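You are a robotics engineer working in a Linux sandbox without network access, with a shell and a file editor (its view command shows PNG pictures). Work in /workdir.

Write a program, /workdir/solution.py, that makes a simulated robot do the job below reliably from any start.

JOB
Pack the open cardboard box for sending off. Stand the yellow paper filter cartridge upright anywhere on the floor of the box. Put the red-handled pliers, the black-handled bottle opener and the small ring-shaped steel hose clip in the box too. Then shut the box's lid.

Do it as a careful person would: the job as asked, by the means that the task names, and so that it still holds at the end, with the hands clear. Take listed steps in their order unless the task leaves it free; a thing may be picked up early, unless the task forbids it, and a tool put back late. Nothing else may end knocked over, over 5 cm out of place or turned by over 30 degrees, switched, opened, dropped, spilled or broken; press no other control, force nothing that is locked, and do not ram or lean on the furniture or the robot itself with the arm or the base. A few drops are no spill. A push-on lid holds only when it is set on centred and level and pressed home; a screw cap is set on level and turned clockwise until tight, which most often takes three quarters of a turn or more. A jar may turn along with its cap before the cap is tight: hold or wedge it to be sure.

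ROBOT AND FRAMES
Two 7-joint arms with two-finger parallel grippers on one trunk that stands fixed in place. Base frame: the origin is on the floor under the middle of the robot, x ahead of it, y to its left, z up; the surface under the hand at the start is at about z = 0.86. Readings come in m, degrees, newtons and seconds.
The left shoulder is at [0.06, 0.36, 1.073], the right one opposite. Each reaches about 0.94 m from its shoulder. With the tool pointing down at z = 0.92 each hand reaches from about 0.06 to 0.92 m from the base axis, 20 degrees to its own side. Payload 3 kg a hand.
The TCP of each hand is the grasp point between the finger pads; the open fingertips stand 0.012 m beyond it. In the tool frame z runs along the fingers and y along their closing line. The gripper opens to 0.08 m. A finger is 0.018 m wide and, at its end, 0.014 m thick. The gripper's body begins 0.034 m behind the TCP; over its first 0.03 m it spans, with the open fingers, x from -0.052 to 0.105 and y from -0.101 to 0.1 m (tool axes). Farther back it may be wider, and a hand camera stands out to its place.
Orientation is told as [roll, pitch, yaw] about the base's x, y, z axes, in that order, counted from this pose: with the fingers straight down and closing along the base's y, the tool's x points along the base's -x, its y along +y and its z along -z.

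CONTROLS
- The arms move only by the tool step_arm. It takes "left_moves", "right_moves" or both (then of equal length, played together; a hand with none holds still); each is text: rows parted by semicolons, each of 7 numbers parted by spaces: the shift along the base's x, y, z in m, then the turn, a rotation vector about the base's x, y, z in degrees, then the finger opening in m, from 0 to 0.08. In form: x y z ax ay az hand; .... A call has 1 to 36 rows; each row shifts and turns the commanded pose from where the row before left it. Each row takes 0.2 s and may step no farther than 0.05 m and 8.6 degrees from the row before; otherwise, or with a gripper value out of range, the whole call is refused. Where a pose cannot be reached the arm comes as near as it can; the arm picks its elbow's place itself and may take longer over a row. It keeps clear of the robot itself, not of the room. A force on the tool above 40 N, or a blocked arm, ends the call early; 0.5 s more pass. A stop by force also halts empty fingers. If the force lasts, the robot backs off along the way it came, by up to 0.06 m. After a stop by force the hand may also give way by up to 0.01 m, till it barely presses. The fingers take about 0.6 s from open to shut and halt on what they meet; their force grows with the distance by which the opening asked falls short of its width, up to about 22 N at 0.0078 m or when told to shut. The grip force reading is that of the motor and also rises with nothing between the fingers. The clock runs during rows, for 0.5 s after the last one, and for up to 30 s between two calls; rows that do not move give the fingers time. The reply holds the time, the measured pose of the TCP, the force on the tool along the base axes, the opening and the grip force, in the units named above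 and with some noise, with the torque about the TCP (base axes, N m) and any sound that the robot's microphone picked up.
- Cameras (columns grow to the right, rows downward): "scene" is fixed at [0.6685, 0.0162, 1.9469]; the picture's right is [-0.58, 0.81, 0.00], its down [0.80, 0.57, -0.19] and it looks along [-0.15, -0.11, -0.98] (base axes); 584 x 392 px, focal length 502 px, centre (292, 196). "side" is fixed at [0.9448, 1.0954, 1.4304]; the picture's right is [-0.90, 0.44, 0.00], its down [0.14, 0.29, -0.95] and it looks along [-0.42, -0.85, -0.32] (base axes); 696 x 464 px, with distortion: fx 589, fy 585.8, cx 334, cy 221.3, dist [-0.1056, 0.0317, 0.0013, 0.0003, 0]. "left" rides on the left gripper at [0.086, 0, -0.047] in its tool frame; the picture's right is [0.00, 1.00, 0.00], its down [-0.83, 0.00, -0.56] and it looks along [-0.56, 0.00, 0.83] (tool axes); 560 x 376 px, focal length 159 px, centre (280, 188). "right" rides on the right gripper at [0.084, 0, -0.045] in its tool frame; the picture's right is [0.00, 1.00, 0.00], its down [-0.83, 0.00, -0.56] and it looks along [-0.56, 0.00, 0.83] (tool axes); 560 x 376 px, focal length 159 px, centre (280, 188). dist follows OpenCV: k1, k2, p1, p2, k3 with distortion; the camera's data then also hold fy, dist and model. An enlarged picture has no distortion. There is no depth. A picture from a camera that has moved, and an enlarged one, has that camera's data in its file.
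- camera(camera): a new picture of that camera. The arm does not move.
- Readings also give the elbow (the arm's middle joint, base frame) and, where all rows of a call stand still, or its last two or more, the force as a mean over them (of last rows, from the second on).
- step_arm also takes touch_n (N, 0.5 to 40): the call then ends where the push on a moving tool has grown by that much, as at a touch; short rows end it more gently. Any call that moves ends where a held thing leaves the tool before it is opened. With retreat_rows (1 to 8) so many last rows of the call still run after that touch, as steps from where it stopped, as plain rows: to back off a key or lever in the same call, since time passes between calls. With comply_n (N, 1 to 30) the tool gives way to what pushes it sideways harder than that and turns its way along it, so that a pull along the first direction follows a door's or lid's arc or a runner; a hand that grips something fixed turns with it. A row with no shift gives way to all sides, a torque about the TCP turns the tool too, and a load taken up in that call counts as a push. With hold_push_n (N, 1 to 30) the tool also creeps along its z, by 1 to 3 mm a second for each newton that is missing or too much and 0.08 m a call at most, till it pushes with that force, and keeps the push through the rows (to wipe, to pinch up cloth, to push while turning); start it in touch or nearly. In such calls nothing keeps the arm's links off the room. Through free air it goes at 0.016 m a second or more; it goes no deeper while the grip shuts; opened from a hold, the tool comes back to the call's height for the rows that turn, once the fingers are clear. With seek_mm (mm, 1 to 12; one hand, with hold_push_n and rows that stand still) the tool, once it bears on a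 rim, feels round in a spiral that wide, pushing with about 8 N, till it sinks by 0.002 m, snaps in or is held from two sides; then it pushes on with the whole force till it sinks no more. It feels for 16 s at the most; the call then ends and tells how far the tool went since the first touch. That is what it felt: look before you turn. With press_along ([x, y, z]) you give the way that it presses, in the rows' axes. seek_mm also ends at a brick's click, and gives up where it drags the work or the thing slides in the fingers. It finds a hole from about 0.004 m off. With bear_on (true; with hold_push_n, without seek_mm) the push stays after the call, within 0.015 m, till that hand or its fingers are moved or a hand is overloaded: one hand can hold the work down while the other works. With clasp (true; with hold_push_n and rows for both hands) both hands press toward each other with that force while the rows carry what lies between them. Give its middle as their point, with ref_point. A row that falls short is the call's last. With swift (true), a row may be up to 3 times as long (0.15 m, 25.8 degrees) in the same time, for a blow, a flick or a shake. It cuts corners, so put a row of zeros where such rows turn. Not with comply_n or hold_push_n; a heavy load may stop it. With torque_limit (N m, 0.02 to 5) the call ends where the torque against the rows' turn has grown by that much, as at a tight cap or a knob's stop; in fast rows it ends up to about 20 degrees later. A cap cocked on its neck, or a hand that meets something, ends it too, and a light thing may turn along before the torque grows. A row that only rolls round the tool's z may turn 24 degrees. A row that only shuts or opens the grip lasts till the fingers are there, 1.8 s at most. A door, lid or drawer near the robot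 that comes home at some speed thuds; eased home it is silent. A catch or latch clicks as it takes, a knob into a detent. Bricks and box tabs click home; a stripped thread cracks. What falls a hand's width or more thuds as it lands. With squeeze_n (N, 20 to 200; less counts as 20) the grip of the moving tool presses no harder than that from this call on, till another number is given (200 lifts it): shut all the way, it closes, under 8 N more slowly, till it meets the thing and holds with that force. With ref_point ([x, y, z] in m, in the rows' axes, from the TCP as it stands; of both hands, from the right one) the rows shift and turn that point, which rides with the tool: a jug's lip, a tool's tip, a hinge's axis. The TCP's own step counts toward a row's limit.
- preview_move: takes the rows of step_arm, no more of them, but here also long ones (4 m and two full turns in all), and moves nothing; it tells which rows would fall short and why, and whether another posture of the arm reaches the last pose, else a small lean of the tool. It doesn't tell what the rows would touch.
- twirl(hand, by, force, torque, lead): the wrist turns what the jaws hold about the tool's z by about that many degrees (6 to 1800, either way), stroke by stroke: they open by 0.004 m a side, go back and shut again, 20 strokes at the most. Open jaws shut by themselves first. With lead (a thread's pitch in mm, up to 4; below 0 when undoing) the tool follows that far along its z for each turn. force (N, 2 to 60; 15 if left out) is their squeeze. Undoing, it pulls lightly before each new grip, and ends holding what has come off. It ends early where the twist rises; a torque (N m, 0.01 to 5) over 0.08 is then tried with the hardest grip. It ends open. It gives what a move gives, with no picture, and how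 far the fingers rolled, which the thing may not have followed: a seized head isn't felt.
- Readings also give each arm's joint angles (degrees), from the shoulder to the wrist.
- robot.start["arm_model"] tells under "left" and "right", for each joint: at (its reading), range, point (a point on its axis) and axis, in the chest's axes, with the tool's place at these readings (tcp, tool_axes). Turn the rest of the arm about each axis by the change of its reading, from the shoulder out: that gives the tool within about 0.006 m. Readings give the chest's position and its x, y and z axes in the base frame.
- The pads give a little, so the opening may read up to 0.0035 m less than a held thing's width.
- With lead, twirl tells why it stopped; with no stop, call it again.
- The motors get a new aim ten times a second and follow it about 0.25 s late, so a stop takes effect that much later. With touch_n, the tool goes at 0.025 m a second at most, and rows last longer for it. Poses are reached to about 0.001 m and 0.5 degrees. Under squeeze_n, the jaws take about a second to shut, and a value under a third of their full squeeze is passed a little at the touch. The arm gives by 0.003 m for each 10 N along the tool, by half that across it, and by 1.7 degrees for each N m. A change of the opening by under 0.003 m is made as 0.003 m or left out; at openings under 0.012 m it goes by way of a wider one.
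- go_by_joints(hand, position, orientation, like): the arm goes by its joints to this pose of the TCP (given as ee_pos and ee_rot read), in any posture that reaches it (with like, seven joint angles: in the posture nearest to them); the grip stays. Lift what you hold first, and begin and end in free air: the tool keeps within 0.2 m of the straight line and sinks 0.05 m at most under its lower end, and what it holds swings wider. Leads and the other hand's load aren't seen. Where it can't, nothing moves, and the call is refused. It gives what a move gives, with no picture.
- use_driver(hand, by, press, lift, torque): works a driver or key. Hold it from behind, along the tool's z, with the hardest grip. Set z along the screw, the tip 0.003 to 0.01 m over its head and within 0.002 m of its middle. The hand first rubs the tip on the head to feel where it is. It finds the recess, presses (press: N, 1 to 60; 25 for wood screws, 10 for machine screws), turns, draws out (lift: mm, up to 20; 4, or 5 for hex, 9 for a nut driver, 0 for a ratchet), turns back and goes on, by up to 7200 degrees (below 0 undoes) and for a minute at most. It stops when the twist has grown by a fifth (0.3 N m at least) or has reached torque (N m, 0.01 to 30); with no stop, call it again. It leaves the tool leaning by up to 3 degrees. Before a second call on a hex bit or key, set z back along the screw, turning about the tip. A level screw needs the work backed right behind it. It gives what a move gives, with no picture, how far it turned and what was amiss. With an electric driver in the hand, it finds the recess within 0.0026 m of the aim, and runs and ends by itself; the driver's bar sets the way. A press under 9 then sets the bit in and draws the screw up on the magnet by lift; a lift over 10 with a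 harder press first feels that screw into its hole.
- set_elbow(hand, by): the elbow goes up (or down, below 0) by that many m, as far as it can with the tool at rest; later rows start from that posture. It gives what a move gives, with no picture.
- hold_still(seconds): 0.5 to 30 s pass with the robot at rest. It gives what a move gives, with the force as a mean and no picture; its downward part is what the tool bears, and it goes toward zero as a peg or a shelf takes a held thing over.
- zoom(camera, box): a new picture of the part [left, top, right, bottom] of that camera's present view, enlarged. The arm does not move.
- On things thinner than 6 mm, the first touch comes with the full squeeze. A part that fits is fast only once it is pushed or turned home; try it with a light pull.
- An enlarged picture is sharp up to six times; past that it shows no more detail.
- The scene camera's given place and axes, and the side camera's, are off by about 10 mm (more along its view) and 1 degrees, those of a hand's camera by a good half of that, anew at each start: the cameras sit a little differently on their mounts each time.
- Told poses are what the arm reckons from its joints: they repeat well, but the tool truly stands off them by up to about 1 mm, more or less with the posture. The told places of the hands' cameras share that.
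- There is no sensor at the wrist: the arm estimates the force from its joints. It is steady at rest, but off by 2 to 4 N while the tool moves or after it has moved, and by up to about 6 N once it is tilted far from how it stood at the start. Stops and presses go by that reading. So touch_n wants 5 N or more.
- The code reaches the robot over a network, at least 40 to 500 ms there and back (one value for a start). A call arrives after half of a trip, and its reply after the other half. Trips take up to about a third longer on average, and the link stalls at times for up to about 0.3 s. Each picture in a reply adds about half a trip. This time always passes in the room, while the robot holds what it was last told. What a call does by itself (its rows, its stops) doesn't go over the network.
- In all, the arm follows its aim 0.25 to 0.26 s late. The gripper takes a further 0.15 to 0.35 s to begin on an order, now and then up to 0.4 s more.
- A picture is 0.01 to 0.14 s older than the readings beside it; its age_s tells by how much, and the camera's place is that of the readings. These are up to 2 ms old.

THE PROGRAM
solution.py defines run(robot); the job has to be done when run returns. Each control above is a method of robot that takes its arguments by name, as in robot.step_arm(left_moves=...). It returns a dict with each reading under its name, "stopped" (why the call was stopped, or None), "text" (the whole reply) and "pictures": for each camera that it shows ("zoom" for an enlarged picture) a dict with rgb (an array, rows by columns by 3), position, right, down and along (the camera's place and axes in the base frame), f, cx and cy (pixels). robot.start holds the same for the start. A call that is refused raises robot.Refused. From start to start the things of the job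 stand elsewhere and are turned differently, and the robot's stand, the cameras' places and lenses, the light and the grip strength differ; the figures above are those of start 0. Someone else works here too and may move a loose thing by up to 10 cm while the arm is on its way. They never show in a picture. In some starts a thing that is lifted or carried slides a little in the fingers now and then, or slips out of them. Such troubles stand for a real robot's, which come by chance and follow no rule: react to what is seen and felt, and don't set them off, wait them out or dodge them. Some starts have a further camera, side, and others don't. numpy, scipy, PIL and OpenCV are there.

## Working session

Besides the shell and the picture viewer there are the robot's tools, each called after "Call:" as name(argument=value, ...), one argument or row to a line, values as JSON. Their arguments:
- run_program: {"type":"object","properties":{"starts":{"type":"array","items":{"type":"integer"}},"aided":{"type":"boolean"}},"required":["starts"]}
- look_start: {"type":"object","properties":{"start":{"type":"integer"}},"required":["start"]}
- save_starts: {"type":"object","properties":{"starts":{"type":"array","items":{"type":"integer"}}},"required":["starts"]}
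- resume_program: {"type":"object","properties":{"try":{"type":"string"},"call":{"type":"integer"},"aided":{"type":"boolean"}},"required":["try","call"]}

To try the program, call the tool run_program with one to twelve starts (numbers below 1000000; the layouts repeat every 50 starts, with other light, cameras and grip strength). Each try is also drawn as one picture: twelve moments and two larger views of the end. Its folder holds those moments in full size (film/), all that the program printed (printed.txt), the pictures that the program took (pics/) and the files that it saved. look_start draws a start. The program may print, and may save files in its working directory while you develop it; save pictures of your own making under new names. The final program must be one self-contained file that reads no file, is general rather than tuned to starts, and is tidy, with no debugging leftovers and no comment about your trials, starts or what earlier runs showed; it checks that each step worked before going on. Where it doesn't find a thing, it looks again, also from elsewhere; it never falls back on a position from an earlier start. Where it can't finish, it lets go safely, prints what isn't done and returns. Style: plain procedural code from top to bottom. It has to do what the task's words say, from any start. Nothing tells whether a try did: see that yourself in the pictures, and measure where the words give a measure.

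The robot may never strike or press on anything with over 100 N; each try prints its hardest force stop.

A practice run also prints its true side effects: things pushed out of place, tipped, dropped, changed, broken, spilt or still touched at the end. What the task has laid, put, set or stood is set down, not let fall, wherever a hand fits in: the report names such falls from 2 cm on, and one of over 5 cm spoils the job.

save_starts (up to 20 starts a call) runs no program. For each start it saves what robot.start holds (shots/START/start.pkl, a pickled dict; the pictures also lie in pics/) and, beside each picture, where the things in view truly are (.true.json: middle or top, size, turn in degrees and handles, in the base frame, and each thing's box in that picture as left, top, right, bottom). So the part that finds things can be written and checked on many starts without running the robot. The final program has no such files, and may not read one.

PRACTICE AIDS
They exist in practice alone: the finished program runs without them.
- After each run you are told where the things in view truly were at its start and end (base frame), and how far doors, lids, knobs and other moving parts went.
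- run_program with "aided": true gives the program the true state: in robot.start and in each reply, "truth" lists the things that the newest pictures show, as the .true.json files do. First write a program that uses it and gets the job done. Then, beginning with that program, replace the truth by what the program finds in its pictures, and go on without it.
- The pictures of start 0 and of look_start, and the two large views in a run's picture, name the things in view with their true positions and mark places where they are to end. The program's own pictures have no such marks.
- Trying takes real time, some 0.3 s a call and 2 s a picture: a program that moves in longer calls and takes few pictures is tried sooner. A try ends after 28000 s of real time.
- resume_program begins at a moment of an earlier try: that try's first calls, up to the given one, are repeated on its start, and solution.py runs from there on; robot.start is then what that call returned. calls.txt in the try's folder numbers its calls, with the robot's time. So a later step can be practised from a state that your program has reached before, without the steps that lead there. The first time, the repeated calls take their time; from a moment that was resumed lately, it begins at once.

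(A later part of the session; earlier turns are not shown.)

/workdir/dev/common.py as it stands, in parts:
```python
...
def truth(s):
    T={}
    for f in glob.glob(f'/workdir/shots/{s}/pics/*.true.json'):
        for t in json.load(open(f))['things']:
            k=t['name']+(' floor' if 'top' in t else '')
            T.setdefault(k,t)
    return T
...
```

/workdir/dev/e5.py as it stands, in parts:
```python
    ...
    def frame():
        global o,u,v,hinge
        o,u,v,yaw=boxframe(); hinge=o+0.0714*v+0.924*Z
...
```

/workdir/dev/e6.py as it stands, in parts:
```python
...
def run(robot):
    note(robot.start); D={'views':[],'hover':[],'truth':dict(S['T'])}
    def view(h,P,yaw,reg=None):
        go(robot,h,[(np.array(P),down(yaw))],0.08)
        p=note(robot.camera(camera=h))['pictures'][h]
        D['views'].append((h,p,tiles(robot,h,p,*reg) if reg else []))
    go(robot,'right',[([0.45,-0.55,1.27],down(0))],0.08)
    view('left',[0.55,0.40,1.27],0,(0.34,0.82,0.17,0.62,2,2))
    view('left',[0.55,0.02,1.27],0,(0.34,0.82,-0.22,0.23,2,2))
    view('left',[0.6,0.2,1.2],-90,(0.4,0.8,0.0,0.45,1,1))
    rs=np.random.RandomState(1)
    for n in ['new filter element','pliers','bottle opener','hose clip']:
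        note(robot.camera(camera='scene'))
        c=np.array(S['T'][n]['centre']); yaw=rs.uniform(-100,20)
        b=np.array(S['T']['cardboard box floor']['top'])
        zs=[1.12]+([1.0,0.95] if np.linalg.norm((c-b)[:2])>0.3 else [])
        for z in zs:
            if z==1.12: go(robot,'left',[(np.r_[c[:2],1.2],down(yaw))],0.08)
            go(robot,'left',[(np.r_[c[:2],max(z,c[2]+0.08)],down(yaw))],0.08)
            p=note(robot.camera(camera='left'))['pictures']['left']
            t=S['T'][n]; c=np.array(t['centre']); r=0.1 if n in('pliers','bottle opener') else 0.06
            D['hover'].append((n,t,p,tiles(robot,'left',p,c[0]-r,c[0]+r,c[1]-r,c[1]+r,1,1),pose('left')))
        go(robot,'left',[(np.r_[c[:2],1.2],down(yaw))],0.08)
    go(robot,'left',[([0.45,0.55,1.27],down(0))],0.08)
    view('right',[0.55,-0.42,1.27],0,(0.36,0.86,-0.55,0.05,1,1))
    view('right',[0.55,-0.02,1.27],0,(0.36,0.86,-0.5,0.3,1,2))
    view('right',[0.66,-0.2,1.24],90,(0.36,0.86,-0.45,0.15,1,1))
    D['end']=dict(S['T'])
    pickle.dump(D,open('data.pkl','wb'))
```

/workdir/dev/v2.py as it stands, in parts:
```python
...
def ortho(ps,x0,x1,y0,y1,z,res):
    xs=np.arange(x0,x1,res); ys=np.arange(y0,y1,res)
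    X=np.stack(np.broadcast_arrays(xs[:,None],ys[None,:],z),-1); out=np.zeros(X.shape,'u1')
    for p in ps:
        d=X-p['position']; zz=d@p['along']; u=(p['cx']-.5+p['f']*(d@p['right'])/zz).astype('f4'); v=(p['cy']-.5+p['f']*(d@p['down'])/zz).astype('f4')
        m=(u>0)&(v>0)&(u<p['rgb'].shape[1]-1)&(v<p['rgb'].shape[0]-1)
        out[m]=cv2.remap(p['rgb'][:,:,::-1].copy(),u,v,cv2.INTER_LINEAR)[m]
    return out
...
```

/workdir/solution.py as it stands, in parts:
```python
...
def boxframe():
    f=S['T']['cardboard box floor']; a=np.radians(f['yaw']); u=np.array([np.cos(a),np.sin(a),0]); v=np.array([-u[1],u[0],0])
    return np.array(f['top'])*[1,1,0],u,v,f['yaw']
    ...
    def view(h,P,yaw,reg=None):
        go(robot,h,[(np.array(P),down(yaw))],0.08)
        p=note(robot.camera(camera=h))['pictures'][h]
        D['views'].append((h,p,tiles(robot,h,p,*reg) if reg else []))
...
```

View /workdir/dev/m.png

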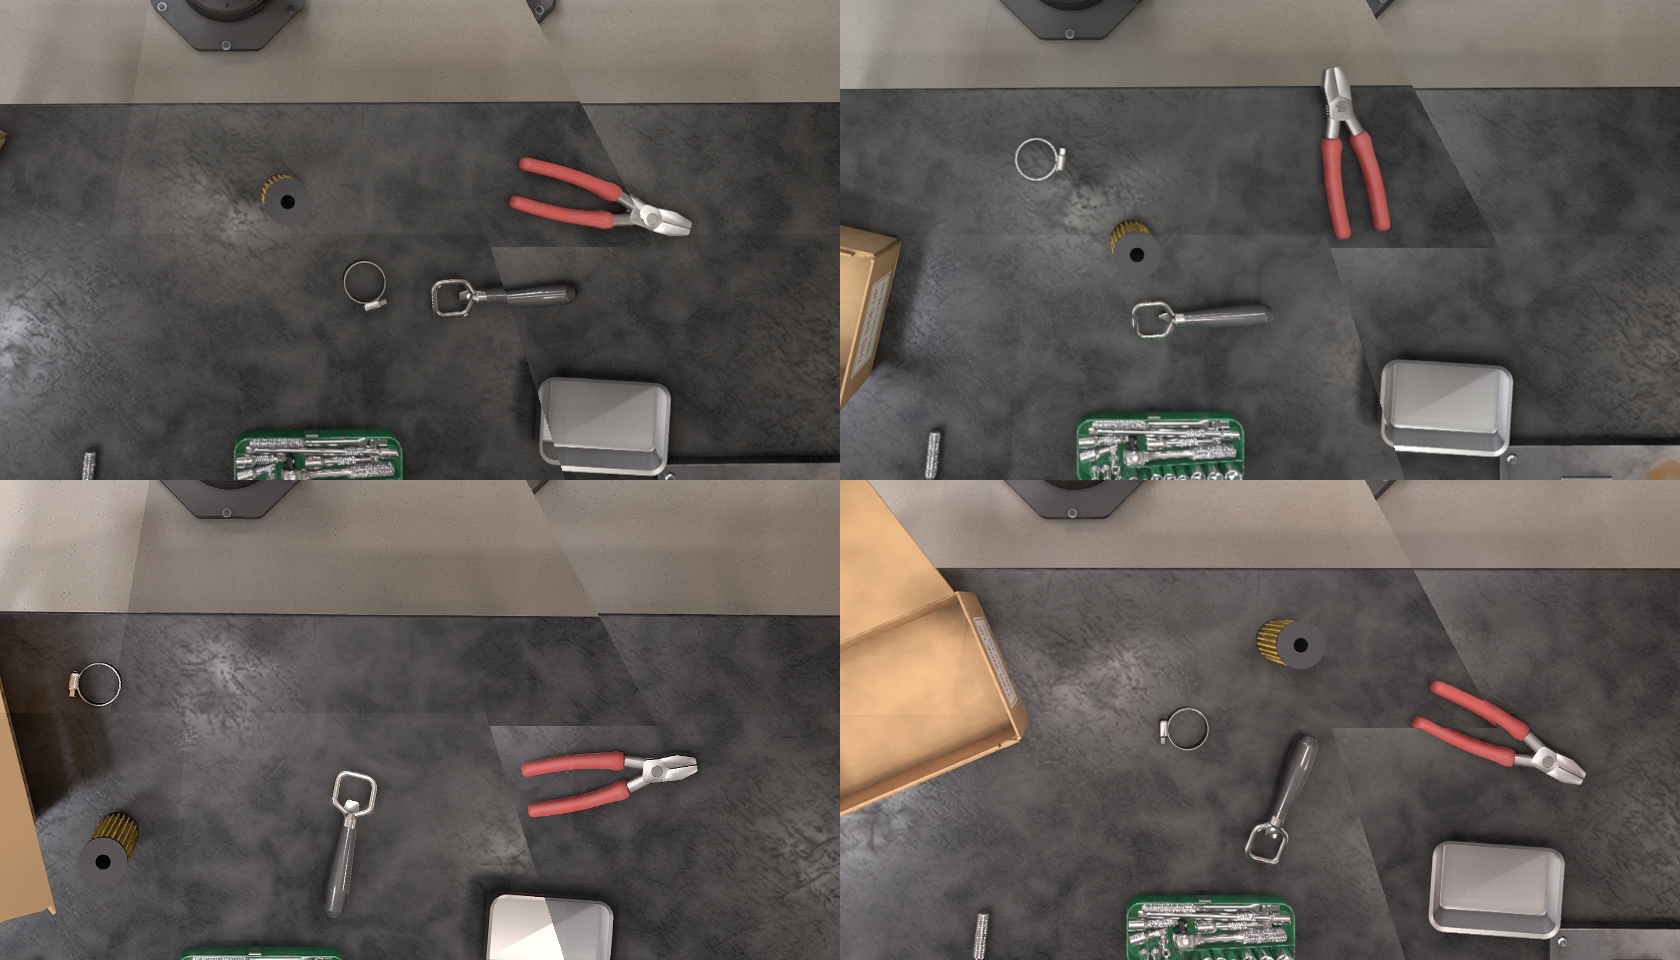

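```bash
cd /workdir; mkdir -p src; cat > src/a_head.py <<'E'
"""Pack a filter cartridge, pliers, a bottle opener and a hose clip into a box and shut its lid.

The hand cameras are calibrated on the bench top, then the box and the things are found by
fitting their shapes to pictures. Each thing is looked at again just before it is gripped and
checked after it is put down. What no arm can take all the way is handed on by way of the bench.
Lengths are in m and angles in degrees. A pose is a pair (position, rotation matrix).
"""
import itertools

import cv2
import numpy as np
from scipy.optimize import least_squares, minimize
from scipy.spatial.transform import Rotation

X, Y, Z = np.eye(3)
BENCH = 0.86

# The box, in its own frame: x along the hinge, y toward the hinge, z as in the base frame.
BOX_X, BOX_BACK, BOX_FRONT = 0.118, 0.0715, -0.0746
INNER_X, INNER_Y = 0.115, 0.0685
FLOOR, RIM = BENCH + 0.002, BENCH + 0.062
HINGE = np.array([0, 0.0714, BENCH + 0.064])
LID, FLAP, CARD = 0.139, 0.036, 0.003
FLAP_TUCKED = 100.0

FILTER_RADIUS, FILTER_HEIGHT = 0.022, 0.05
CLIP_RADIUS = 0.0205


class Failed(Exception):
    """A step that cannot be finished."""


# ---------------------------------------------------------------- geometry

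def turn(axis, degrees):
    return Rotation.from_rotvec(np.asarray(axis, float) * np.radians(degrees)).as_matrix()


def heading(degrees):
    return np.array([np.cos(np.radians(degrees)), np.sin(np.radians(degrees)), 0.0])


def bearing(vector):
    return np.degrees(np.arctan2(vector[1], vector[0]))


def wrap(degrees, period=360):
    return (degrees + period / 2) % period - period / 2


def lattice(*axes):
    """All points of a grid, one to a row."""
    return np.stack(np.meshgrid(*axes, indexing='ij'), -1).reshape(-1, len(axes))


def from_box(box, points):
    return np.asarray(points) @ turn(Z, box['yaw']).T + [box['x'], box['y'], 0]


def to_box(box, points):
    return (np.asarray(points) - [box['x'], box['y'], 0]) @ turn(Z, box['yaw'])


def card_direction(degrees):
    """The way, in the box's frame, that a card points which is raised so far from lying shut."""
    return np.array([0, -np.cos(np.radians(degrees)), np.sin(np.radians(degrees))])


def lid_edge(lid):
    return HINGE + LID * card_direction(lid)


def flap_edge(lid, flap):
    return lid_edge(lid) + FLAP * card_direction(lid - flap)

E
cat > src/b_pictures.py <<'E'

# ---------------------------------------------------------------- pictures

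def camera_axes(pic):
    return np.stack([pic['right'], pic['down'], pic['along']], 1)


def remount(pic, error):
    """The picture with its camera's place corrected by a mounting error (shift, rotation vector)."""
    axes = camera_axes(pic)
    right, down, along = (axes @ Rotation.from_rotvec(error[3:]).as_matrix()).T
    return dict(pic, position=pic['position'] + axes @ error[:3], right=right, down=down, along=along)


def project(pic, points):
    local = (np.asarray(points) - pic['position']) @ camera_axes(pic)
    return pic['f'] * local[..., :2] / np.maximum(local[..., 2:], 1e-3) + [pic['cx'] - 0.5, pic['cy'] - 0.5]


def onto_level(pic, pixels, z):
    """Where the rays through these pixels meet the level z."""
    flat = (np.asarray(pixels, float) - [pic['cx'] - 0.5, pic['cy'] - 0.5]) / pic['f']
    rays = flat @ camera_axes(pic)[:, :2].T + pic['along']
    return pic['position'] + rays * (z - pic['position'][2]) / np.minimum(rays[..., 2:], -1e-3)


def plan_view(pic, image, area, z, cell):
    """An image of the picture redrawn from above on the level z, and where it is valid.

    The area is (x0, x1, y0, y1); rows run along x and columns along y.
    """
    xs, ys = np.arange(area[0], area[1], cell), np.arange(area[2], area[3], cell)
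    pixels = project(pic, lattice(xs, ys, [z])).reshape(len(xs), len(ys), 2).astype(np.float32)
    height, width = image.shape[:2]
    valid = ((pixels >= 1) & (pixels <= [width - 2, height - 2])).all(-1)
    shrink = cell * pic['f'] / (pic['position'][2] - z)
    if shrink > 1.3:
        image = cv2.GaussianBlur(image, (0, 0), 0.35 * shrink)
    return cv2.remap(image, pixels, None, cv2.INTER_LINEAR, borderMode=cv2.BORDER_REPLICATE), valid


def log_light(pic):
    return np.log(pic['rgb'].astype(np.float32).mean(-1) + 12)


def blur(image, sigma):
    return cv2.GaussianBlur(np.asarray(image, np.float32), (0, 0), sigma)


def disc(radius):
    size = 2 * int(round(radius)) + 1
    return cv2.getStructuringElement(cv2.MORPH_ELLIPSE, (size, size))


def peak_offset(before, at, after):
    return 0.5 * (before - after) / min(before - 2 * at + after, -1e-9)


# ---------------------------------------------------------------- camera calibration

def bench_texture(pic, area, cell):
    """The fine pattern of the bench top from above, and where bare bench is seen."""
    light, valid = plan_view(pic, log_light(pic), area, BENCH, cell)
    rgb, _ = plan_view(pic, pic['rgb'].astype(np.float32), area, BENCH, cell)
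    slant = np.linalg.norm(lattice(np.arange(area[0], area[1], cell), np.arange(area[2], area[3], cell))
                           - pic['position'][:2], axis=1).reshape(valid.shape) / (pic['position'][2] - BENCH)
    valid &= slant < 1.1
    rgb = blur(rgb, 1)
    pattern = blur(light, 0.8) - blur(light, 5)
    odd = (np.ptp(rgb, axis=-1) > 0.3 * rgb.max(-1) + 5) | (np.abs(pattern) > 0.3) | ~valid
    return np.clip(pattern, -0.15, 0.15), cv2.dilate(odd.astype(np.uint8), disc(3)) == 0


def bench_matches(first, second, area, reach):
    """Pairs of pixels that show the same spots of the bench in two pictures."""
    cell, half = 0.0015, 16
    a, bare_a = bench_texture(first, area, cell)
    b, bare_b = bench_texture(second, area, cell)
    wide = half + int(reach / cell)
    pairs = []
    for i, j in lattice(np.arange(wide, a.shape[0] - wide, half), np.arange(wide, a.shape[1] - wide, half)):
        patch = np.s_[i - half:i + half + 1, j - half:j + half + 1]
        if not (bare_a[patch].all() and bare_b[patch].all()):
            continue
        fit = cv2.matchTemplate(b[i - wide:i + wide + 1, j - wide:j + wide + 1], a[patch], cv2.TM_CCOEFF_NORMED)
        m, n = np.unravel_index(fit.argmax(), fit.shape)
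        if fit[m, n] > 0.45 and 0 < min(m, n) and max(m, n) < len(fit) - 1:
            shift = np.array([m + peak_offset(*fit[m - 1:m + 2, n]), n + peak_offset(*fit[m, n - 1:n + 2])])
            spot = np.array([area[0] + i * cell, area[2] + j * cell, BENCH])
            pairs.append([project(first, spot), project(second, spot + np.append(shift - wide + half, 0) * cell)])
    return np.array(pairs).reshape(-1, 2, 2)


def mounting_error(views, area):
    """The camera's mounting error that makes the bench agree between views, and the count that agree."""
    error = np.zeros(6)
    for reach, tolerance in ((0.027, 0.002), (0.006, 0.0006)):
        links = [(a, b, bench_matches(remount(a, error), remount(b, error), area, reach))
                 for one, other in itertools.combinations(views, 2) for a in one for b in other]

        def gaps(trial):
            return np.concatenate([onto_level(remount(a, trial), pairs[:, 0], BENCH)
                                   - onto_level(remount(b, trial), pairs[:, 1], BENCH) for a, b, pairs in links])[:, :2]

        for scale in (0.01, 0.004, tolerance)[2 * (reach < 0.01):]:
            error = least_squares(lambda trial: np.append(gaps(trial), trial * np.repeat([0.03, 0.02], 3)), error,
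                                  loss='cauchy', f_scale=scale, x_scale=0.01).x
    return error, int((np.linalg.norm(gaps(error), axis=1) < 0.0012).sum())

E
cat > dev/t_cal.py <<'E'
import pickle,time
for f in ['a_head','b_pictures']: exec(open(f'/workdir/src/{f}.py').read())
np.set_printoptions(precision=2,suppress=True,linewidth=150)
out={}
for s in [3,6,9,58]:
    D=pickle.load(open(f'/workdir/runs/009_start{s}/data.pkl','rb'))
    for h,area in [('left',(0.38,0.85,-0.2,0.62)),('right',(0.38,0.9,-0.62,0.3))]:
        V=[v for v in D['views'] if v[0]==h]
        for name,vs in [('wide',[[v[1]] for v in V]),('zoom',[v[2] for v in V])]:
            t=time.time(); e,n=mounting_error(vs,area); print(s,h,name,e[:3]*1000,np.degrees(e[3:]),n,round(time.time()-t,1))
        out[s,h]=e
pickle.dump(out,open('/workdir/dev/cal.pkl','wb'))
E
python3 dev/t_cal.py
```

```text
3 left wide [-0.33  0.74 -8.89] [0.85 0.28 0.57] 118 1.6
3 left zoom [-1.5   1.42 -8.79] [0.94 0.38 0.61] 77 10.1
3 right wide [ 3.67 -1.66 10.41] [ 0.39 -0.17  0.14] 274 1.9
3 right zoom [ 3.33 -1.25 10.69] [ 0.43 -0.14  0.17] 449 3.0
6 left wide [ 0.43  5.   -5.58] [-0.39 -0.27  0.49] 136 1.6
6 left zoom [ 0.87  5.07 -3.53] [-0.33 -0.27  0.31] 88 10.9
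6 right wide [ 0.76  2.8  11.26] [-0.16 -0.47  0.03] 35 1.9
6 right zoom [ 0.64  3.81 13.93] [ 0.19 -0.37 -0.11] 160 2.9
9 left wide [2.29 2.67 6.73] [-0.07  0.7  -0.17] 128 1.5
9 left zoom [2.23 2.49 6.1 ] [-0.12  0.7  -0.1 ] 75 9.0
9 right wide [ 3.83 -1.43  1.27] [0.48 0.44 0.5 ] 66 1.6
9 right zoom [ 3.87 -1.61  1.23] [0.45 0.4  0.52] 104 2.5
58 left wide [ 1.71  2.08 -3.09] [-0.52 -0.24 -0.2 ] 105 1.6
58 left zoom [ 1.87  1.9  -2.69] [-0.53 -0.26 -0.21] 92 11.4
58 right wide [ 1.35 -3.09 -6.27] [-0.17  0.05 -0.48] 211 1.9
58 right zoom [ 1.8  -2.81 -5.57] [-0.09 -0.01 -0.39] 331 3.1
```

```bash
cd /workdir; cat > dev/v3.py <<'E'
import pickle
for f in ['a_head','b_pictures']: exec(open(f'/workdir/src/{f}.py').read())
cal=pickle.load(open('/workdir/dev/cal.pkl','rb'))
rows=[]
for s in [3,6,58]:
    D=pickle.load(open(f'/workdir/runs/009_start{s}/data.pkl','rb')); ims=[]
    for n,t,w,zs,(P,R) in D['hover']:
        if 1.05<P[2] or (P[2]>0.98 and n=='new filter element') or (P[2]<0.98 and n=='pliers'): continue
        p=remount(zs[0],cal[s,'left']); c=t['centre']
        im,valid=plan_view(p,p['rgb'][:,:,::-1].copy(),(c[0]-.0999,c[0]+.1,c[1]-.0999,c[1]+.1),0.87,0.0007)
        im[~valid]=0; cv2.putText(im,'%d %.2f'%(s,P[2]),(3,14),0,.5,(0,255,255)); ims.append(im[:286,:286])
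    while len(ims)<6: ims.append(ims[0]*0)
    rows.append(np.hstack(ims))
cv2.imwrite('/workdir/dev/m.png',(255*(np.vstack(rows)/255)**.75).astype('u1'))
E
python3 dev/v3.py
```

```text
(no output)
```

View /workdir/dev/m.png

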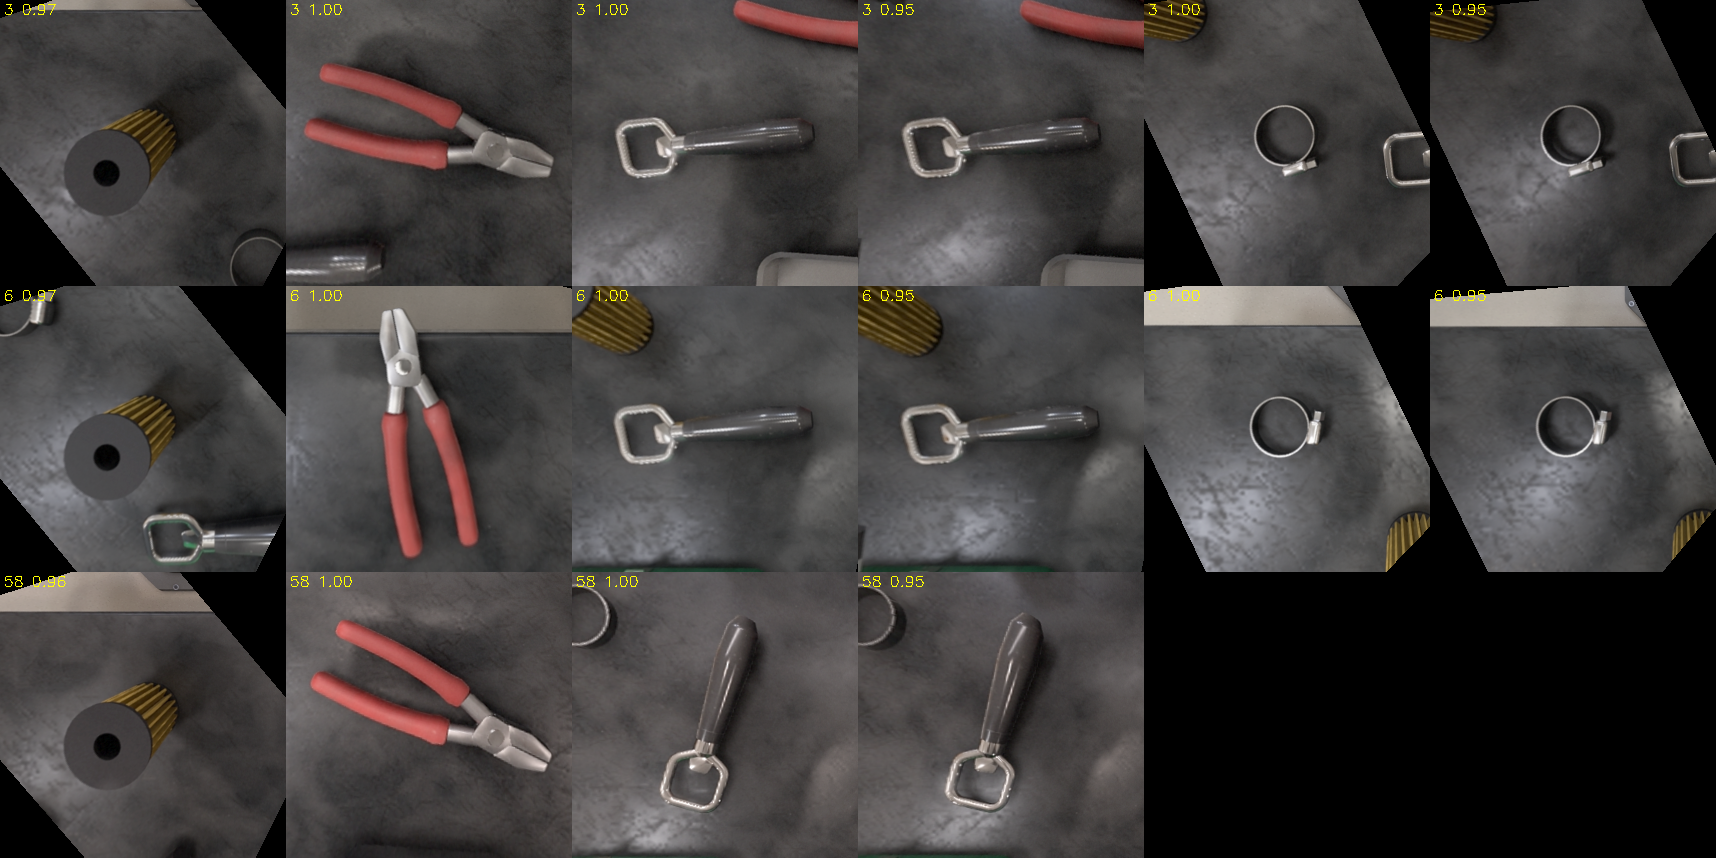

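```bash
cd /workdir; cat > dev/v4.py <<'E'
import pickle
for f in ['a_head','b_pictures']: exec(open(f'/workdir/src/{f}.py').read())
cal=pickle.load(open('/workdir/dev/cal.pkl','rb'))
res=0.00025; ims={}
for s in [3,6,9,58]:
    D=pickle.load(open(f'/workdir/runs/009_start{s}/data.pkl','rb'))
    for n,t,w,zs,(P,R) in D['hover']:
        if P[2]<0.98 or n=='new filter element' or (s==9 and n=='hose clip'): continue
        p=remount(zs[0],cal[s,'left']); c=np.array(t['centre']); c[2]={'pliers':0.8675,'bottle opener':0.872,'hose clip':0.871}[n]
        W=320 if n=='hose clip' else 760
        g=lattice(-(np.arange(320)-160)*res,(np.arange(W)-W/2)*res,[0])[:,[1,0,2]]@turn(Z,t['yaw']).T+c
        ims.setdefault(n,[]).append(cv2.remap(p['rgb'][:,:,::-1].astype('f4'),project(p,g).reshape(320,W,2).astype('f4'),None,cv2.INTER_LINEAR))
def grid(im):
    h,w=im.shape[:2]; g=im.copy()
    for k in range(-30,31):
        c=(0,0,255) if k==0 else (0,255,255) if k%5==0 else (0,160,0)
        x=int(w/2+k*40); y=int(h/2+k*40)
        cv2.line(g,(x,0),(x,h),c,1); cv2.line(g,(0,y),(w,y),c,1)
    return cv2.addWeighted(g,0.35,im,0.65,0)
cv2.imwrite('/workdir/dev/m.png',np.hstack([grid((255*(np.mean(v,0)/255)**.75).astype('u1')) for v in ims.values()]))
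E
python3 dev/v4.py
```

```text
(no output)
```

View /workdir/dev/m.png

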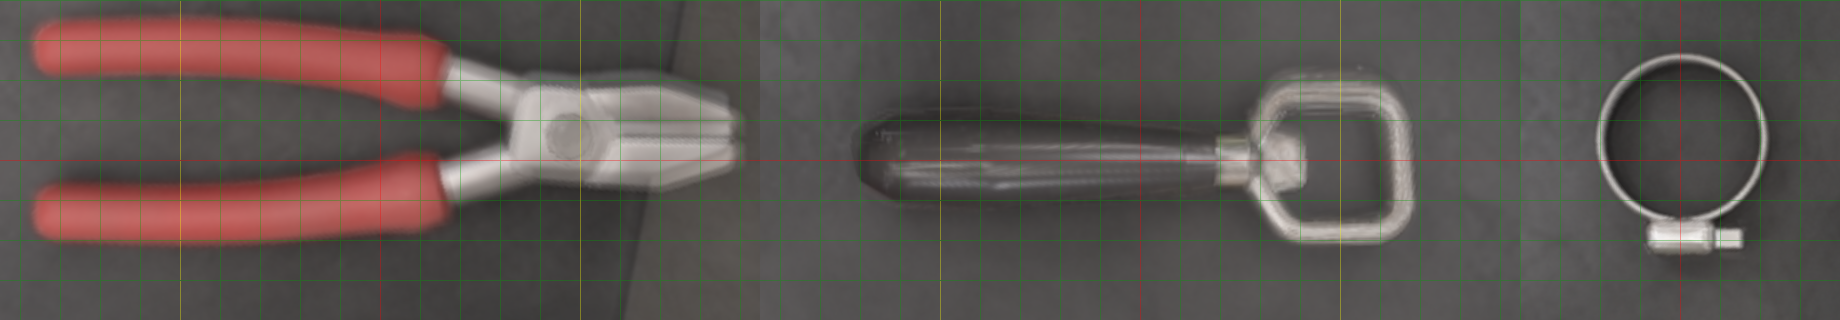

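```bash
cd /workdir
cat > src/c_finding.py <<'E'

# ---------------------------------------------------------------- finding the things

def channels(rgb):
    return np.moveaxis(blur(rgb, 0.8), -1, 0)


def redness(rgb):
    red, green, blue = channels(rgb)
    return np.clip(((red - 2 * green + np.minimum(blue, green)) / (red + 15) - 0.15) / 0.25, 0, 1)


def yellowness(rgb):
    red, green, blue = channels(rgb)
    return np.clip(((green - blue) / (red + 10) - 0.37) / 0.1, 0, 1) * (red > green)


def brownness(rgb):
    red, green, blue = channels(rgb)
    chroma = np.clip(((red - blue) / (red + green + blue + 20) - 0.09) / 0.08, 0, 1)
    return chroma * np.clip((red - blue) / 50, 0, 1) * (1 - redness(rgb))


def gleam(rgb, width, contrast):
    """Bright lines no wider than so many cells: bare steel."""
    light = np.log(blur(rgb[..., 1:].mean(-1), 0.5) + 12)
    return np.clip(cv2.morphologyEx(light, cv2.MORPH_TOPHAT, disc(width / 2)) / contrast, 0, 1)


def not_cardboard(rgb):
    red, green, blue = channels(rgb)
    chroma = (red - blue) / (red + green + blue + 60)
    usual = cv2.medianBlur(np.clip(chroma * 500, 0, 255).astype(np.uint8), 61) / 500
    return np.clip((0.9 - chroma / np.maximum(usual, 0.15)) / 0.4, 0, 1).astype(np.float32)


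def stroke_distance(points, strokes):
    """Distance from points to strokes (x, y, radius, ...) that are mirrored about the x axis."""
    points = np.stack([points[:, 0], np.abs(points[:, 1])], 1)
    nearest = np.full(len(points), np.inf)
    for stroke in strokes:
        for a, b in itertools.pairwise(np.array(stroke)):
            along = np.clip((points - a[:2]) @ (b - a)[:2] / np.sum((b - a)[:2] ** 2), 0, 1)
            spot = a + along[:, None] * (b - a)
            nearest = np.minimum(nearest, np.linalg.norm(points - spot[:, :2], axis=1) - spot[:, 2])
    return nearest


def stencil(strokes, gap, band, blank=()):
    """Weighted points: the strokes count for a match and a band around them counts against it."""
    points = lattice(np.arange(-0.11, 0.11, 0.0008), np.arange(-0.0448, 0.045, 0.0008))
    distance = stroke_distance(points, strokes)
    on = distance < 0
    off = (distance > gap) & (distance < gap + band) & (stroke_distance(points, blank) > gap)
    return points[on | off], (on / on.sum() - off / off.sum())[on | off]


PLIERS_HANDLES = [[(-0.08, 0.0208, 0.0065), (-0.05, 0.0213, 0.007), (-0.03, 0.0205, 0.007),
                   (-0.01, 0.0175, 0.0075), (0.009, 0.0148, 0.008)]]
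PLIERS_HEAD = [[(0.016, 0.0135, 0.005), (0.037, 0.006, 0.005)], [(0.045, 0, 0.012), (0.07, 0, 0.012), (0.084, 0, 0.006)]]
OPENER_HANDLE = [[(-0.062, 0, 0.009), (-0.045, 0, 0.0115), (0.013, 0, 0.0075)]]
OPENER_HEAD = [[(0.023, 0, 0.004), (0.036, 0, 0.004)],
               [(0.03, 0.006, 0.002), (0.038, 0.0165, 0.002), (0.043, 0.0178, 0.002), (0.058, 0.0178, 0.002),
                (0.063, 0.0155, 0.002), (0.0655, 0.01, 0.002), (0.0655, 0, 0.002)]]
CLIP_BAND = [[(*CLIP_RADIUS * heading(a)[:2], 0.0005) for a in range(0, 181, 10)]]
CLIP_SCREW = [[(0.0255, 0, 0.003), (0.0255, 0.005, 0.003)]]
CLIP_SCREW_ROOM = [[(0.025, 0, 0.0045), (0.025, 0.012, 0.0045)]]
OUTLINES = {'filter': [[(-0.0001, 0, FILTER_RADIUS), (0.0001, 0, FILTER_RADIUS)]],
            'pliers': PLIERS_HANDLES + PLIERS_HEAD,
            'opener': OPENER_HANDLE + OPENER_HEAD,
            'clip': CLIP_BAND + CLIP_SCREW_ROOM}
FLAT_HEIGHT = {'pliers': 0.0075, 'opener': 0.012, 'clip': 0.011}
CELL = 0.0008


def flat_cues(name, in_box):
    """What tells a flat thing from its ground: a list of (feature, stencil, share)."""
    if name == 'pliers':
        return [(redness, stencil(PLIERS_HANDLES, 0.001, 0.005), 1.0)]
    if name == 'opener' and in_box:
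        return [(not_cardboard, stencil(OPENER_HANDLE, 0.002, 0.004, OPENER_HEAD), 0.75),
                (not_cardboard, stencil(OPENER_HEAD, 0.002, 0.004, OPENER_HANDLE), 0.25)]
    if name == 'opener':
        return [(lambda rgb: gleam(rgb, 19, 0.7), stencil(OPENER_HEAD, 0.002, 0.004, OPENER_HANDLE), 1.0)]
    return [(lambda rgb: gleam(rgb, 5, 0.3), stencil(CLIP_BAND, 0.001, 0.002, CLIP_SCREW_ROOM), 0.8),
            (lambda rgb: gleam(rgb, 19, 0.7), stencil(CLIP_SCREW, 0.002, 0.003, CLIP_BAND + CLIP_SCREW_ROOM), 0.2)]


def feature_map(pics, feature, area, z):
    """A feature of pictures taken from one place, joined into one view from above."""
    joined = 0
    for pic in pics:
        rgb, valid = plan_view(pic, pic['rgb'].astype(np.float32), area, z, CELL)
        joined = np.maximum(joined, feature(rgb) * cv2.erode(valid.astype(np.uint8), disc(2)))
    return joined.astype(np.float32)


def turned(points, degrees):
    return points @ turn(Z, degrees)[:2, :2].T


def find_flat(name, pics, area, ground, taken=()):
    """The best match for a thing lying flat on the ground level within the area, off the taken spots."""
    cues = [(feature_map(pics, feature, area, ground + FLAT_HEIGHT[name]), points, weights * share)
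            for feature, (points, weights), share in flat_cues(name, ground > BENCH)]
    origin = np.array([area[0], area[2]])
    thin = 1 if name == 'clip' else 2
    maps = [cv2.blur(image, (thin, thin), anchor=(0, 0))[::thin, ::thin] for image, _, _ in cues]
    spots = origin + lattice(*map(np.arange, maps[0].shape)) * CELL * thin
    free = np.ones(len(spots), bool)
    for x, y, radius in taken:
        free &= np.linalg.norm(spots - [x, y], axis=1) > radius
    best = (-np.inf, None)
    for yaw in range(0, 360, 12 if name == 'clip' else 5):
        fit = 0
        for image, (_, points, weights) in zip(maps, cues):
            cells = np.round(turned(points, yaw) / (CELL * thin)).astype(int)
            half = np.abs(cells).max()
            kernel = np.zeros((2 * half + 1, 2 * half + 1), np.float32)
            np.add.at(kernel, tuple((cells + half).T), weights)
            fit = fit + cv2.filter2D(image, -1, kernel, borderType=cv2.BORDER_CONSTANT)
        fit = np.where(free, fit.ravel(), -1)
        if fit.max() > best[0]:
            best = (fit.max(), np.append(spots[fit.argmax()], yaw))

    def misfit(place):
        total = 0
        for image, points, weights in cues:
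            cells = ((turned(points, place[2]) + place[:2] - origin) / CELL).astype(np.float32)
            total -= cv2.remap(image, cells[None, :, ::-1].copy(), None, cv2.INTER_LINEAR)[0] @ weights
        return total

    (x, y, yaw), score = polish(misfit, best[1], [0.001, 0.001, 2])
    return {'name': name, 'at': np.array([x, y, ground]), 'yaw': wrap(yaw), 'lying': True, 'score': score}


def polish(misfit, start, steps, rounds=150):
    """The nearby minimum of a misfit, and the fit there."""
    start, steps = np.asarray(start, float), np.asarray(steps, float)
    simplex = np.vstack([np.zeros(len(steps)), np.eye(len(steps))])
    result = minimize(lambda change: misfit(start + change * steps), simplex[0], method='Nelder-Mead',
                      options={'initial_simplex': simplex, 'xatol': 0.03, 'fatol': 1e9, 'maxfev': rounds})
    return start + result.x * steps, -float(result.fun)


def paint(mask, pic, points, value=255):
    outline = cv2.convexHull(np.round(np.clip(project(pic, points), -4000, 4000) * 16).astype(np.int32))
    cv2.fillConvexPoly(mask, outline, value, cv2.LINE_8, 4)


def shrunk(pic, image, factor):
    """A smaller copy of an image of the picture, with the camera data to match."""
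    small = cv2.resize(image, None, fx=factor, fy=factor, interpolation=cv2.INTER_AREA)
    return dict(pic, f=pic['f'] * factor, cx=pic['cx'] * factor, cy=pic['cy'] * factor), small


def filter_pleats(pic, shape, at, yaw, lying):
    """Where the yellow pleats of a standing or lying filter show in the picture."""
    axis, side = (heading(yaw), Z) if lying else (Z, X)
    middle = at + Z * (FILTER_RADIUS if lying else FILTER_HEIGHT / 2)
    angles = np.linspace(0, 2 * np.pi, 24, endpoint=False)[:, None]
    ring = FILTER_RADIUS * (np.cos(angles) * side + np.sin(angles) * np.cross(axis, side))
    ends = [middle + sign * (FILTER_HEIGHT / 2 - 0.003) * axis for sign in (1, -1)]
    mask = np.zeros(shape, np.uint8)
    paint(mask, pic, np.vstack([end + 0.97 * ring for end in ends]))
    for end in ends:
        if (pic['position'] - end) @ (end - middle) > 0:
            paint(mask, pic, end + ring, 0)
    return mask > 0


def find_filter(pics, area, ground):
    """The filter, standing or lying, whose pleats best explain a patch of yellow within the area."""
    best = {'name': 'filter', 'score': 0.0}
    for pic in pics:
        gap = 0.003 * pic['f'] / (pic['position'][2] - ground)
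        yellow = cv2.morphologyEx((yellowness(pic['rgb']) > 0.5).astype(np.uint8), cv2.MORPH_CLOSE, disc(gap))
        count, labels, stats, middles = cv2.connectedComponentsWithStats(yellow)
        for k in range(1, count):
            spot = onto_level(pic, middles[k], ground + 0.025)
            size = pic['f'] / ((spot - pic['position']) @ pic['along'])
            if not (within(spot, area) and 1.2e-4 < stats[k, cv2.CC_STAT_AREA] / size ** 2 < 5e-3):
                continue
            left, top = np.maximum(middles[k] - 0.09 * size, 0).astype(int)
            patch = (labels == k)[top:top + int(0.18 * size), left:left + int(0.18 * size)].astype(np.float32)
            near, patch = shrunk(dict(pic, cx=pic['cx'] - left, cy=pic['cy'] - top), patch, min(1, 1500 / size))
            away = heading(bearing(spot - pic['position']))
            guesses = [(spot + 0.018 * away, 0, False)] + [(spot, yaw, True) for yaw in range(0, 180, 45)]
            for guess, yaw, lying in guesses:
                def misfit(place):
                    pleats = filter_pleats(near, patch.shape, np.append(place[:2], ground), place[2], lying)
                    shared = patch[pleats].sum()
                    return -shared / (patch.sum() + pleats.sum() - shared)

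                (x, y, yaw), score = polish(misfit, [guess[0], guess[1], yaw], [0.005, 0.005, 15])
                if score > best['score']:
                    best = {'name': 'filter', 'at': np.array([x, y, ground]), 'yaw': yaw * lying, 'lying': lying,
                            'score': score}
    return best


def within(point, area):
    return area[0] < point[0] < area[1] and area[2] < point[1] < area[3]


# ---------------------------------------------------------------- finding the box

def card_slab(root, edge, half_width):
    """Corners of a card between two lines that run along the box's x."""
    normal = np.cross(X, edge - root) / np.linalg.norm(edge - root)
    return np.array([end + a * half_width * X + b * CARD / 2 * normal
                     for end in (root, edge) for a in (-1, 1) for b in (-1, 1)])


def box_outline(pic, shape, box):
    mask = np.zeros(shape, np.uint8)
    edge = lid_edge(box['lid'])
    flap = card_slab(edge, flap_edge(box['lid'], box['flap']), BOX_X - 0.005)
    flap[4:, 0] *= 0.94
    body = np.vstack([lattice([-BOX_X, BOX_X], [-BOX_BACK, BOX_BACK], [BENCH, RIM]),
                      lattice([-BOX_X, BOX_X], [BOX_FRONT], [BENCH, RIM - 0.005])])
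    for part in (body, card_slab(HINGE, edge, BOX_X), flap):
        paint(mask, pic, from_box(box, part))
    return mask


def brown_views(pics, factor, width):
    """Pictures scored so that cardboard counts for and all else against; with a width, near edges only."""
    views = []
    for pic in pics:
        small, brown = shrunk(pic, brownness(pic['rgb']), factor)
        score = brown - blur(brown, width) if width else brown - 0.4
        score[max(0, int(small['cy'] + 0.26 * small['f'])):] = 0
        views.append((small, score.astype(np.float32)))
    return views


def fit_box(views, box, steps, rounds=400):
    """The box with the values named in steps changed so that its outline fits the views best."""
    def misfit(values):
        trial = dict(box, **dict(zip(steps, values)))
        trial['lid'], trial['flap'] = max(trial['lid'], 0), np.clip(trial['flap'], 0, FLAP_TUCKED)
        beyond = abs(trial['lid'] - dict(zip(steps, values)).get('lid', trial['lid']))
        return beyond - sum(score[box_outline(pic, score.shape, trial) > 0].sum() for pic, score in views)

    values, score = polish(misfit, [box[key] for key in steps], list(steps.values()), rounds)
    box = dict(box, **dict(zip(steps, values)), score=score)
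    return dict(box, lid=max(box['lid'], 0), flap=np.clip(box['flap'], 0, FLAP_TUCKED))


def box_agreement(pics, box):
    """The share of the cardboard near the box and of the box's outline that coincide."""
    shared = total = 0
    for pic, score in brown_views(pics, 0.5, 0):
        outline = box_outline(pic, score.shape, box) > 0
        near = (cv2.dilate(outline.astype(np.uint8), disc(8)) > 0) & (score != 0)
        shared += np.sum(near & outline & (score > 0))
        total += np.sum(near & (outline | (score > 0)))
    return shared / max(total, 1)


def find_box(pics):
    """The open box, from wide pictures taken at several places; None if there is no cardboard."""
    views = brown_views(pics, 0.4, 0)
    pic, score = max(views, key=lambda view: np.sum(view[1] > 0))
    count, _, stats, middles = cv2.connectedComponentsWithStats((score > 0).astype(np.uint8))
    if count < 2:
        return None
    spot = onto_level(pic, middles[1 + stats[1:, cv2.CC_STAT_AREA].argmax()], RIM + 0.02)
    fits = []
    for yaw in range(0, 360, 30):
        x, y, _ = spot - 0.05 * heading(yaw + 90)
        box = {'x': x, 'y': y, 'yaw': yaw, 'lid': 125.0, 'flap': 60.0}
        fits.append(fit_box(views, box, {'x': 0.03, 'y': 0.03, 'yaw': 12, 'lid': 8}, 120))
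    return refine_box(pics, max(fits, key=lambda fit: fit['score']))


def refine_box(pics, box):
    for factor, width, step in ((0.5, 0, 4), (1, 5, 1.5), (1, 2.5, 0.6)):
        steps = {'x': 0.001 * step, 'y': 0.001 * step, 'yaw': 0.5 * step, 'lid': step, 'flap': 3 * step}
        box = fit_box(brown_views(pics, factor, width), box, steps)
    return dict(box, score=box_agreement(pics, box))

E
cat > dev/t_det.py <<'E'
import pickle,time,sys
for f in ['a_head','b_pictures','c_finding']: exec(open(f'/workdir/src/{f}.py').read())
np.set_printoptions(precision=1,suppress=True,linewidth=150)
cal=pickle.load(open('/workdir/dev/cal.pkl','rb'))
NM={'new filter element':'filter','pliers':'pliers','bottle opener':'opener','hose clip':'clip'}
def mine(n,t):
    off={'pliers':[0,.007,0],'clip':[.0005,.0055,0]}.get(n,[0,0,0])
    return np.array(t['centre'])+turn(Z,t['yaw'])@off, t['yaw']-(90 if n=='clip' else 0)
def find(n,pics,area): return find_filter(pics,area,BENCH) if n=='filter' else find_flat(n,pics,area,BENCH)
def rep(n,t,f):
    if 'at' not in f: return 'none'
    c,y=mine(n,t); return '%.2f %s %.0f%s'%(f['score'],(f['at']-c)[:2]*1000,wrap(f['yaw']-y)*(n!='filter'),' L' if n=='filter' and f['lying'] else '')
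for s in [3,6,9,58]:
    D=pickle.load(open(f'/workdir/runs/009_start{s}/data.pkl','rb'))
    V=[(h,remount(p,cal[s,h]),[remount(q,cal[s,h]) for q in z]) for h,p,z in D['views']]
    t0=time.time(); b=find_box([v[1] for v in V[3:]]); f=D['truth']['cardboard box floor']
    def rb(b): return np.array([1000*(b['x']-f['top'][0]),1000*(b['y']-f['top'][1]),wrap(b['yaw']-f['yaw']),b['lid'],b['flap'],100*b['score']])
    print(s,'box',rb(b),round(time.time()-t0,1),rb(refine_box(sum([v[2] for v in V[3:]],[]),b)))
    for N,n in NM.items():
        t0=time.time()
        print('  ',n,'survey',[rep(n,D['truth'][N],find(n,V[k][2],a)) for k,a in enumerate([(0.34,0.82,0.1,0.62),(0.34,0.82,-0.22,0.3)])],round(time.time()-t0,1),end=' hover ')
        for m,t,w,zs,(P,R) in D['hover']:
            if m==N:
                c=t['centre']; print('|',rep(n,t,find(n,[remount(zs[0],cal[s,'left'])],(c[0]-.12,c[0]+.12,c[1]-.12,c[1]+.12))),end=' ')
        print()
E
python3 dev/t_det.py
```

```text
3 box [ -0.3  -2.2   0.2 128.3  65.8  97. ] 2.6 [ -0.9  -1.1  -0.1 129.   69.6  97.5]
   filter survey ['none', 'none'] 0.0 hover | 0.38 [-1.1 -2. ] 0 | 0.62 [-0.8 -2.6] 0 | 0.61 [ 0.1 -1.2] 0 
   pliers survey ['0.95 [-1.  -0.4] -0', '0.00 [ -68.5 -138. ] 126'] 2.0 hover | 0.95 [-0.8 -0.7] -0 | 0.88 [-0.9 -1. ] -0 | 0.76 [-0.6 -1.2] -0 
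   opener survey ['0.62 [-3.5  0.6] 1', '0.76 [-2.1 -3.3] -1'] 2.0 hover | 0.82 [-3.   0.1] 2 | 0.81 [-1.9  2. ] 1 | 0.81 [-2.2  3.3] 2 
   clip survey ['0.84 [0.  0.2] 7', '0.87 [-0.  -0.9] 8'] 4.8 hover | 0.86 [-0.2 -0.6] -2 | 0.85 [-0.  -0.6] 5 | 0.83 [-0.1 -0.3] 6 
6 box [  2.7  -0.4  -0.  131.6  67.7  96.5] 2.6 [  1.7   0.2   0.2 134.1  71.   97. ]
   filter survey ['none', 'none'] 0.0 hover | none | 0.63 [-1.1 -1.9] 0 | 0.74 [ 0.  -1.5] 0 
   pliers survey ['0.96 [-0.  -1.7] 0', '0.38 [ 0.3 -3.4] 3'] 2.1 hover | 0.95 [ 1.  -1.1] 0 | 0.90 [ 1.8 -1.2] 0 | 0.85 [ 3.  -1.2] 0 
   opener survey ['0.43 [116.5  23.9] -0', '0.61 [-4.2 -2.6] 1'] 2.0 hover | 0.82 [-1.2 -0.8] 1 | 0.84 [-0.3  1. ] -0 | 0.81 [-2.   2.4] 2 
   clip survey ['0.30 [293.6 185.1] 98', '0.87 [ 0.2 -0.3] 5'] 5.1 hover | 0.90 [-0.1 -0.1] 4 | 0.89 [-0.3  0.3] 4 | 0.86 [-0.5  0.6] 5 
9 box [  1.2   3.5  -0.6 129.7  61.8  95.5] 2.4 [  0.6   2.3  -0.8 129.5  59.   95.7]
   filter survey ['none', 'none'] 0.0 hover | 0.47 [-0.3  0. ] 0 
   pliers survey ['0.91 [-0.3 -0.4] -1', '0.00 [ -99.7 -526.8] -52'] 2.1 hover | 0.95 [-0.3 -0.1] -0 | 0.89 [ 0.1 -0.3] -0 | 0.81 [ 0.1 -0.6] -0 
   opener survey ['0.64 [-4.3 -0.4] -3', '0.78 [-3.7  0.3] 2'] 1.9 hover | 0.79 [-0.1  0.2] -1 | 0.74 [0.5 1.5] -0 | 0.65 [1.9 2.9] 1 
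   clip survey ['0.30 [101.2 260.2] 106', '0.86 [-1.6 -0.3] 3'] 4.9 hover | 0.86 [-1.1 -0. ] 4 
58 box [  1.    1.   -0.4 130.5  59.1  95.3] 2.9 [  0.1   0.6  -0.2 130.   59.5  96.4]
   filter survey ['0.41 [ 1.3 -0.7] -0', '0.20 [13.2  4.8] -0'] 0.2 hover | none | 0.57 [1.  0.5] -0 | 0.27 [ 0.6 -1. ] -0 
   pliers survey ['0.91 [0.1 1. ] 0', '0.00 [-125.8 -514.7] 144'] 2.1 hover | 0.94 [0.1 0.8] 0 | 0.85 [0.4 0.8] 0 | 0.73 [0.3 0.7] 0 
   opener survey ['0.64 [-3.9 -1.8] 3', '0.66 [-1.8 -0.9] -2'] 2.0 hover | 0.76 [-0.4 -0.3] 1 | 0.69 [-1.2 -0.3] 3 | 0.59 [-2.2 -1.6] 4 
   clip survey ['0.64 [-0.8  0.3] -7', '0.85 [-0.6 -0.9] 7'] 5.1 hover | 0.90 [-0.5 -0.4] 4 
```

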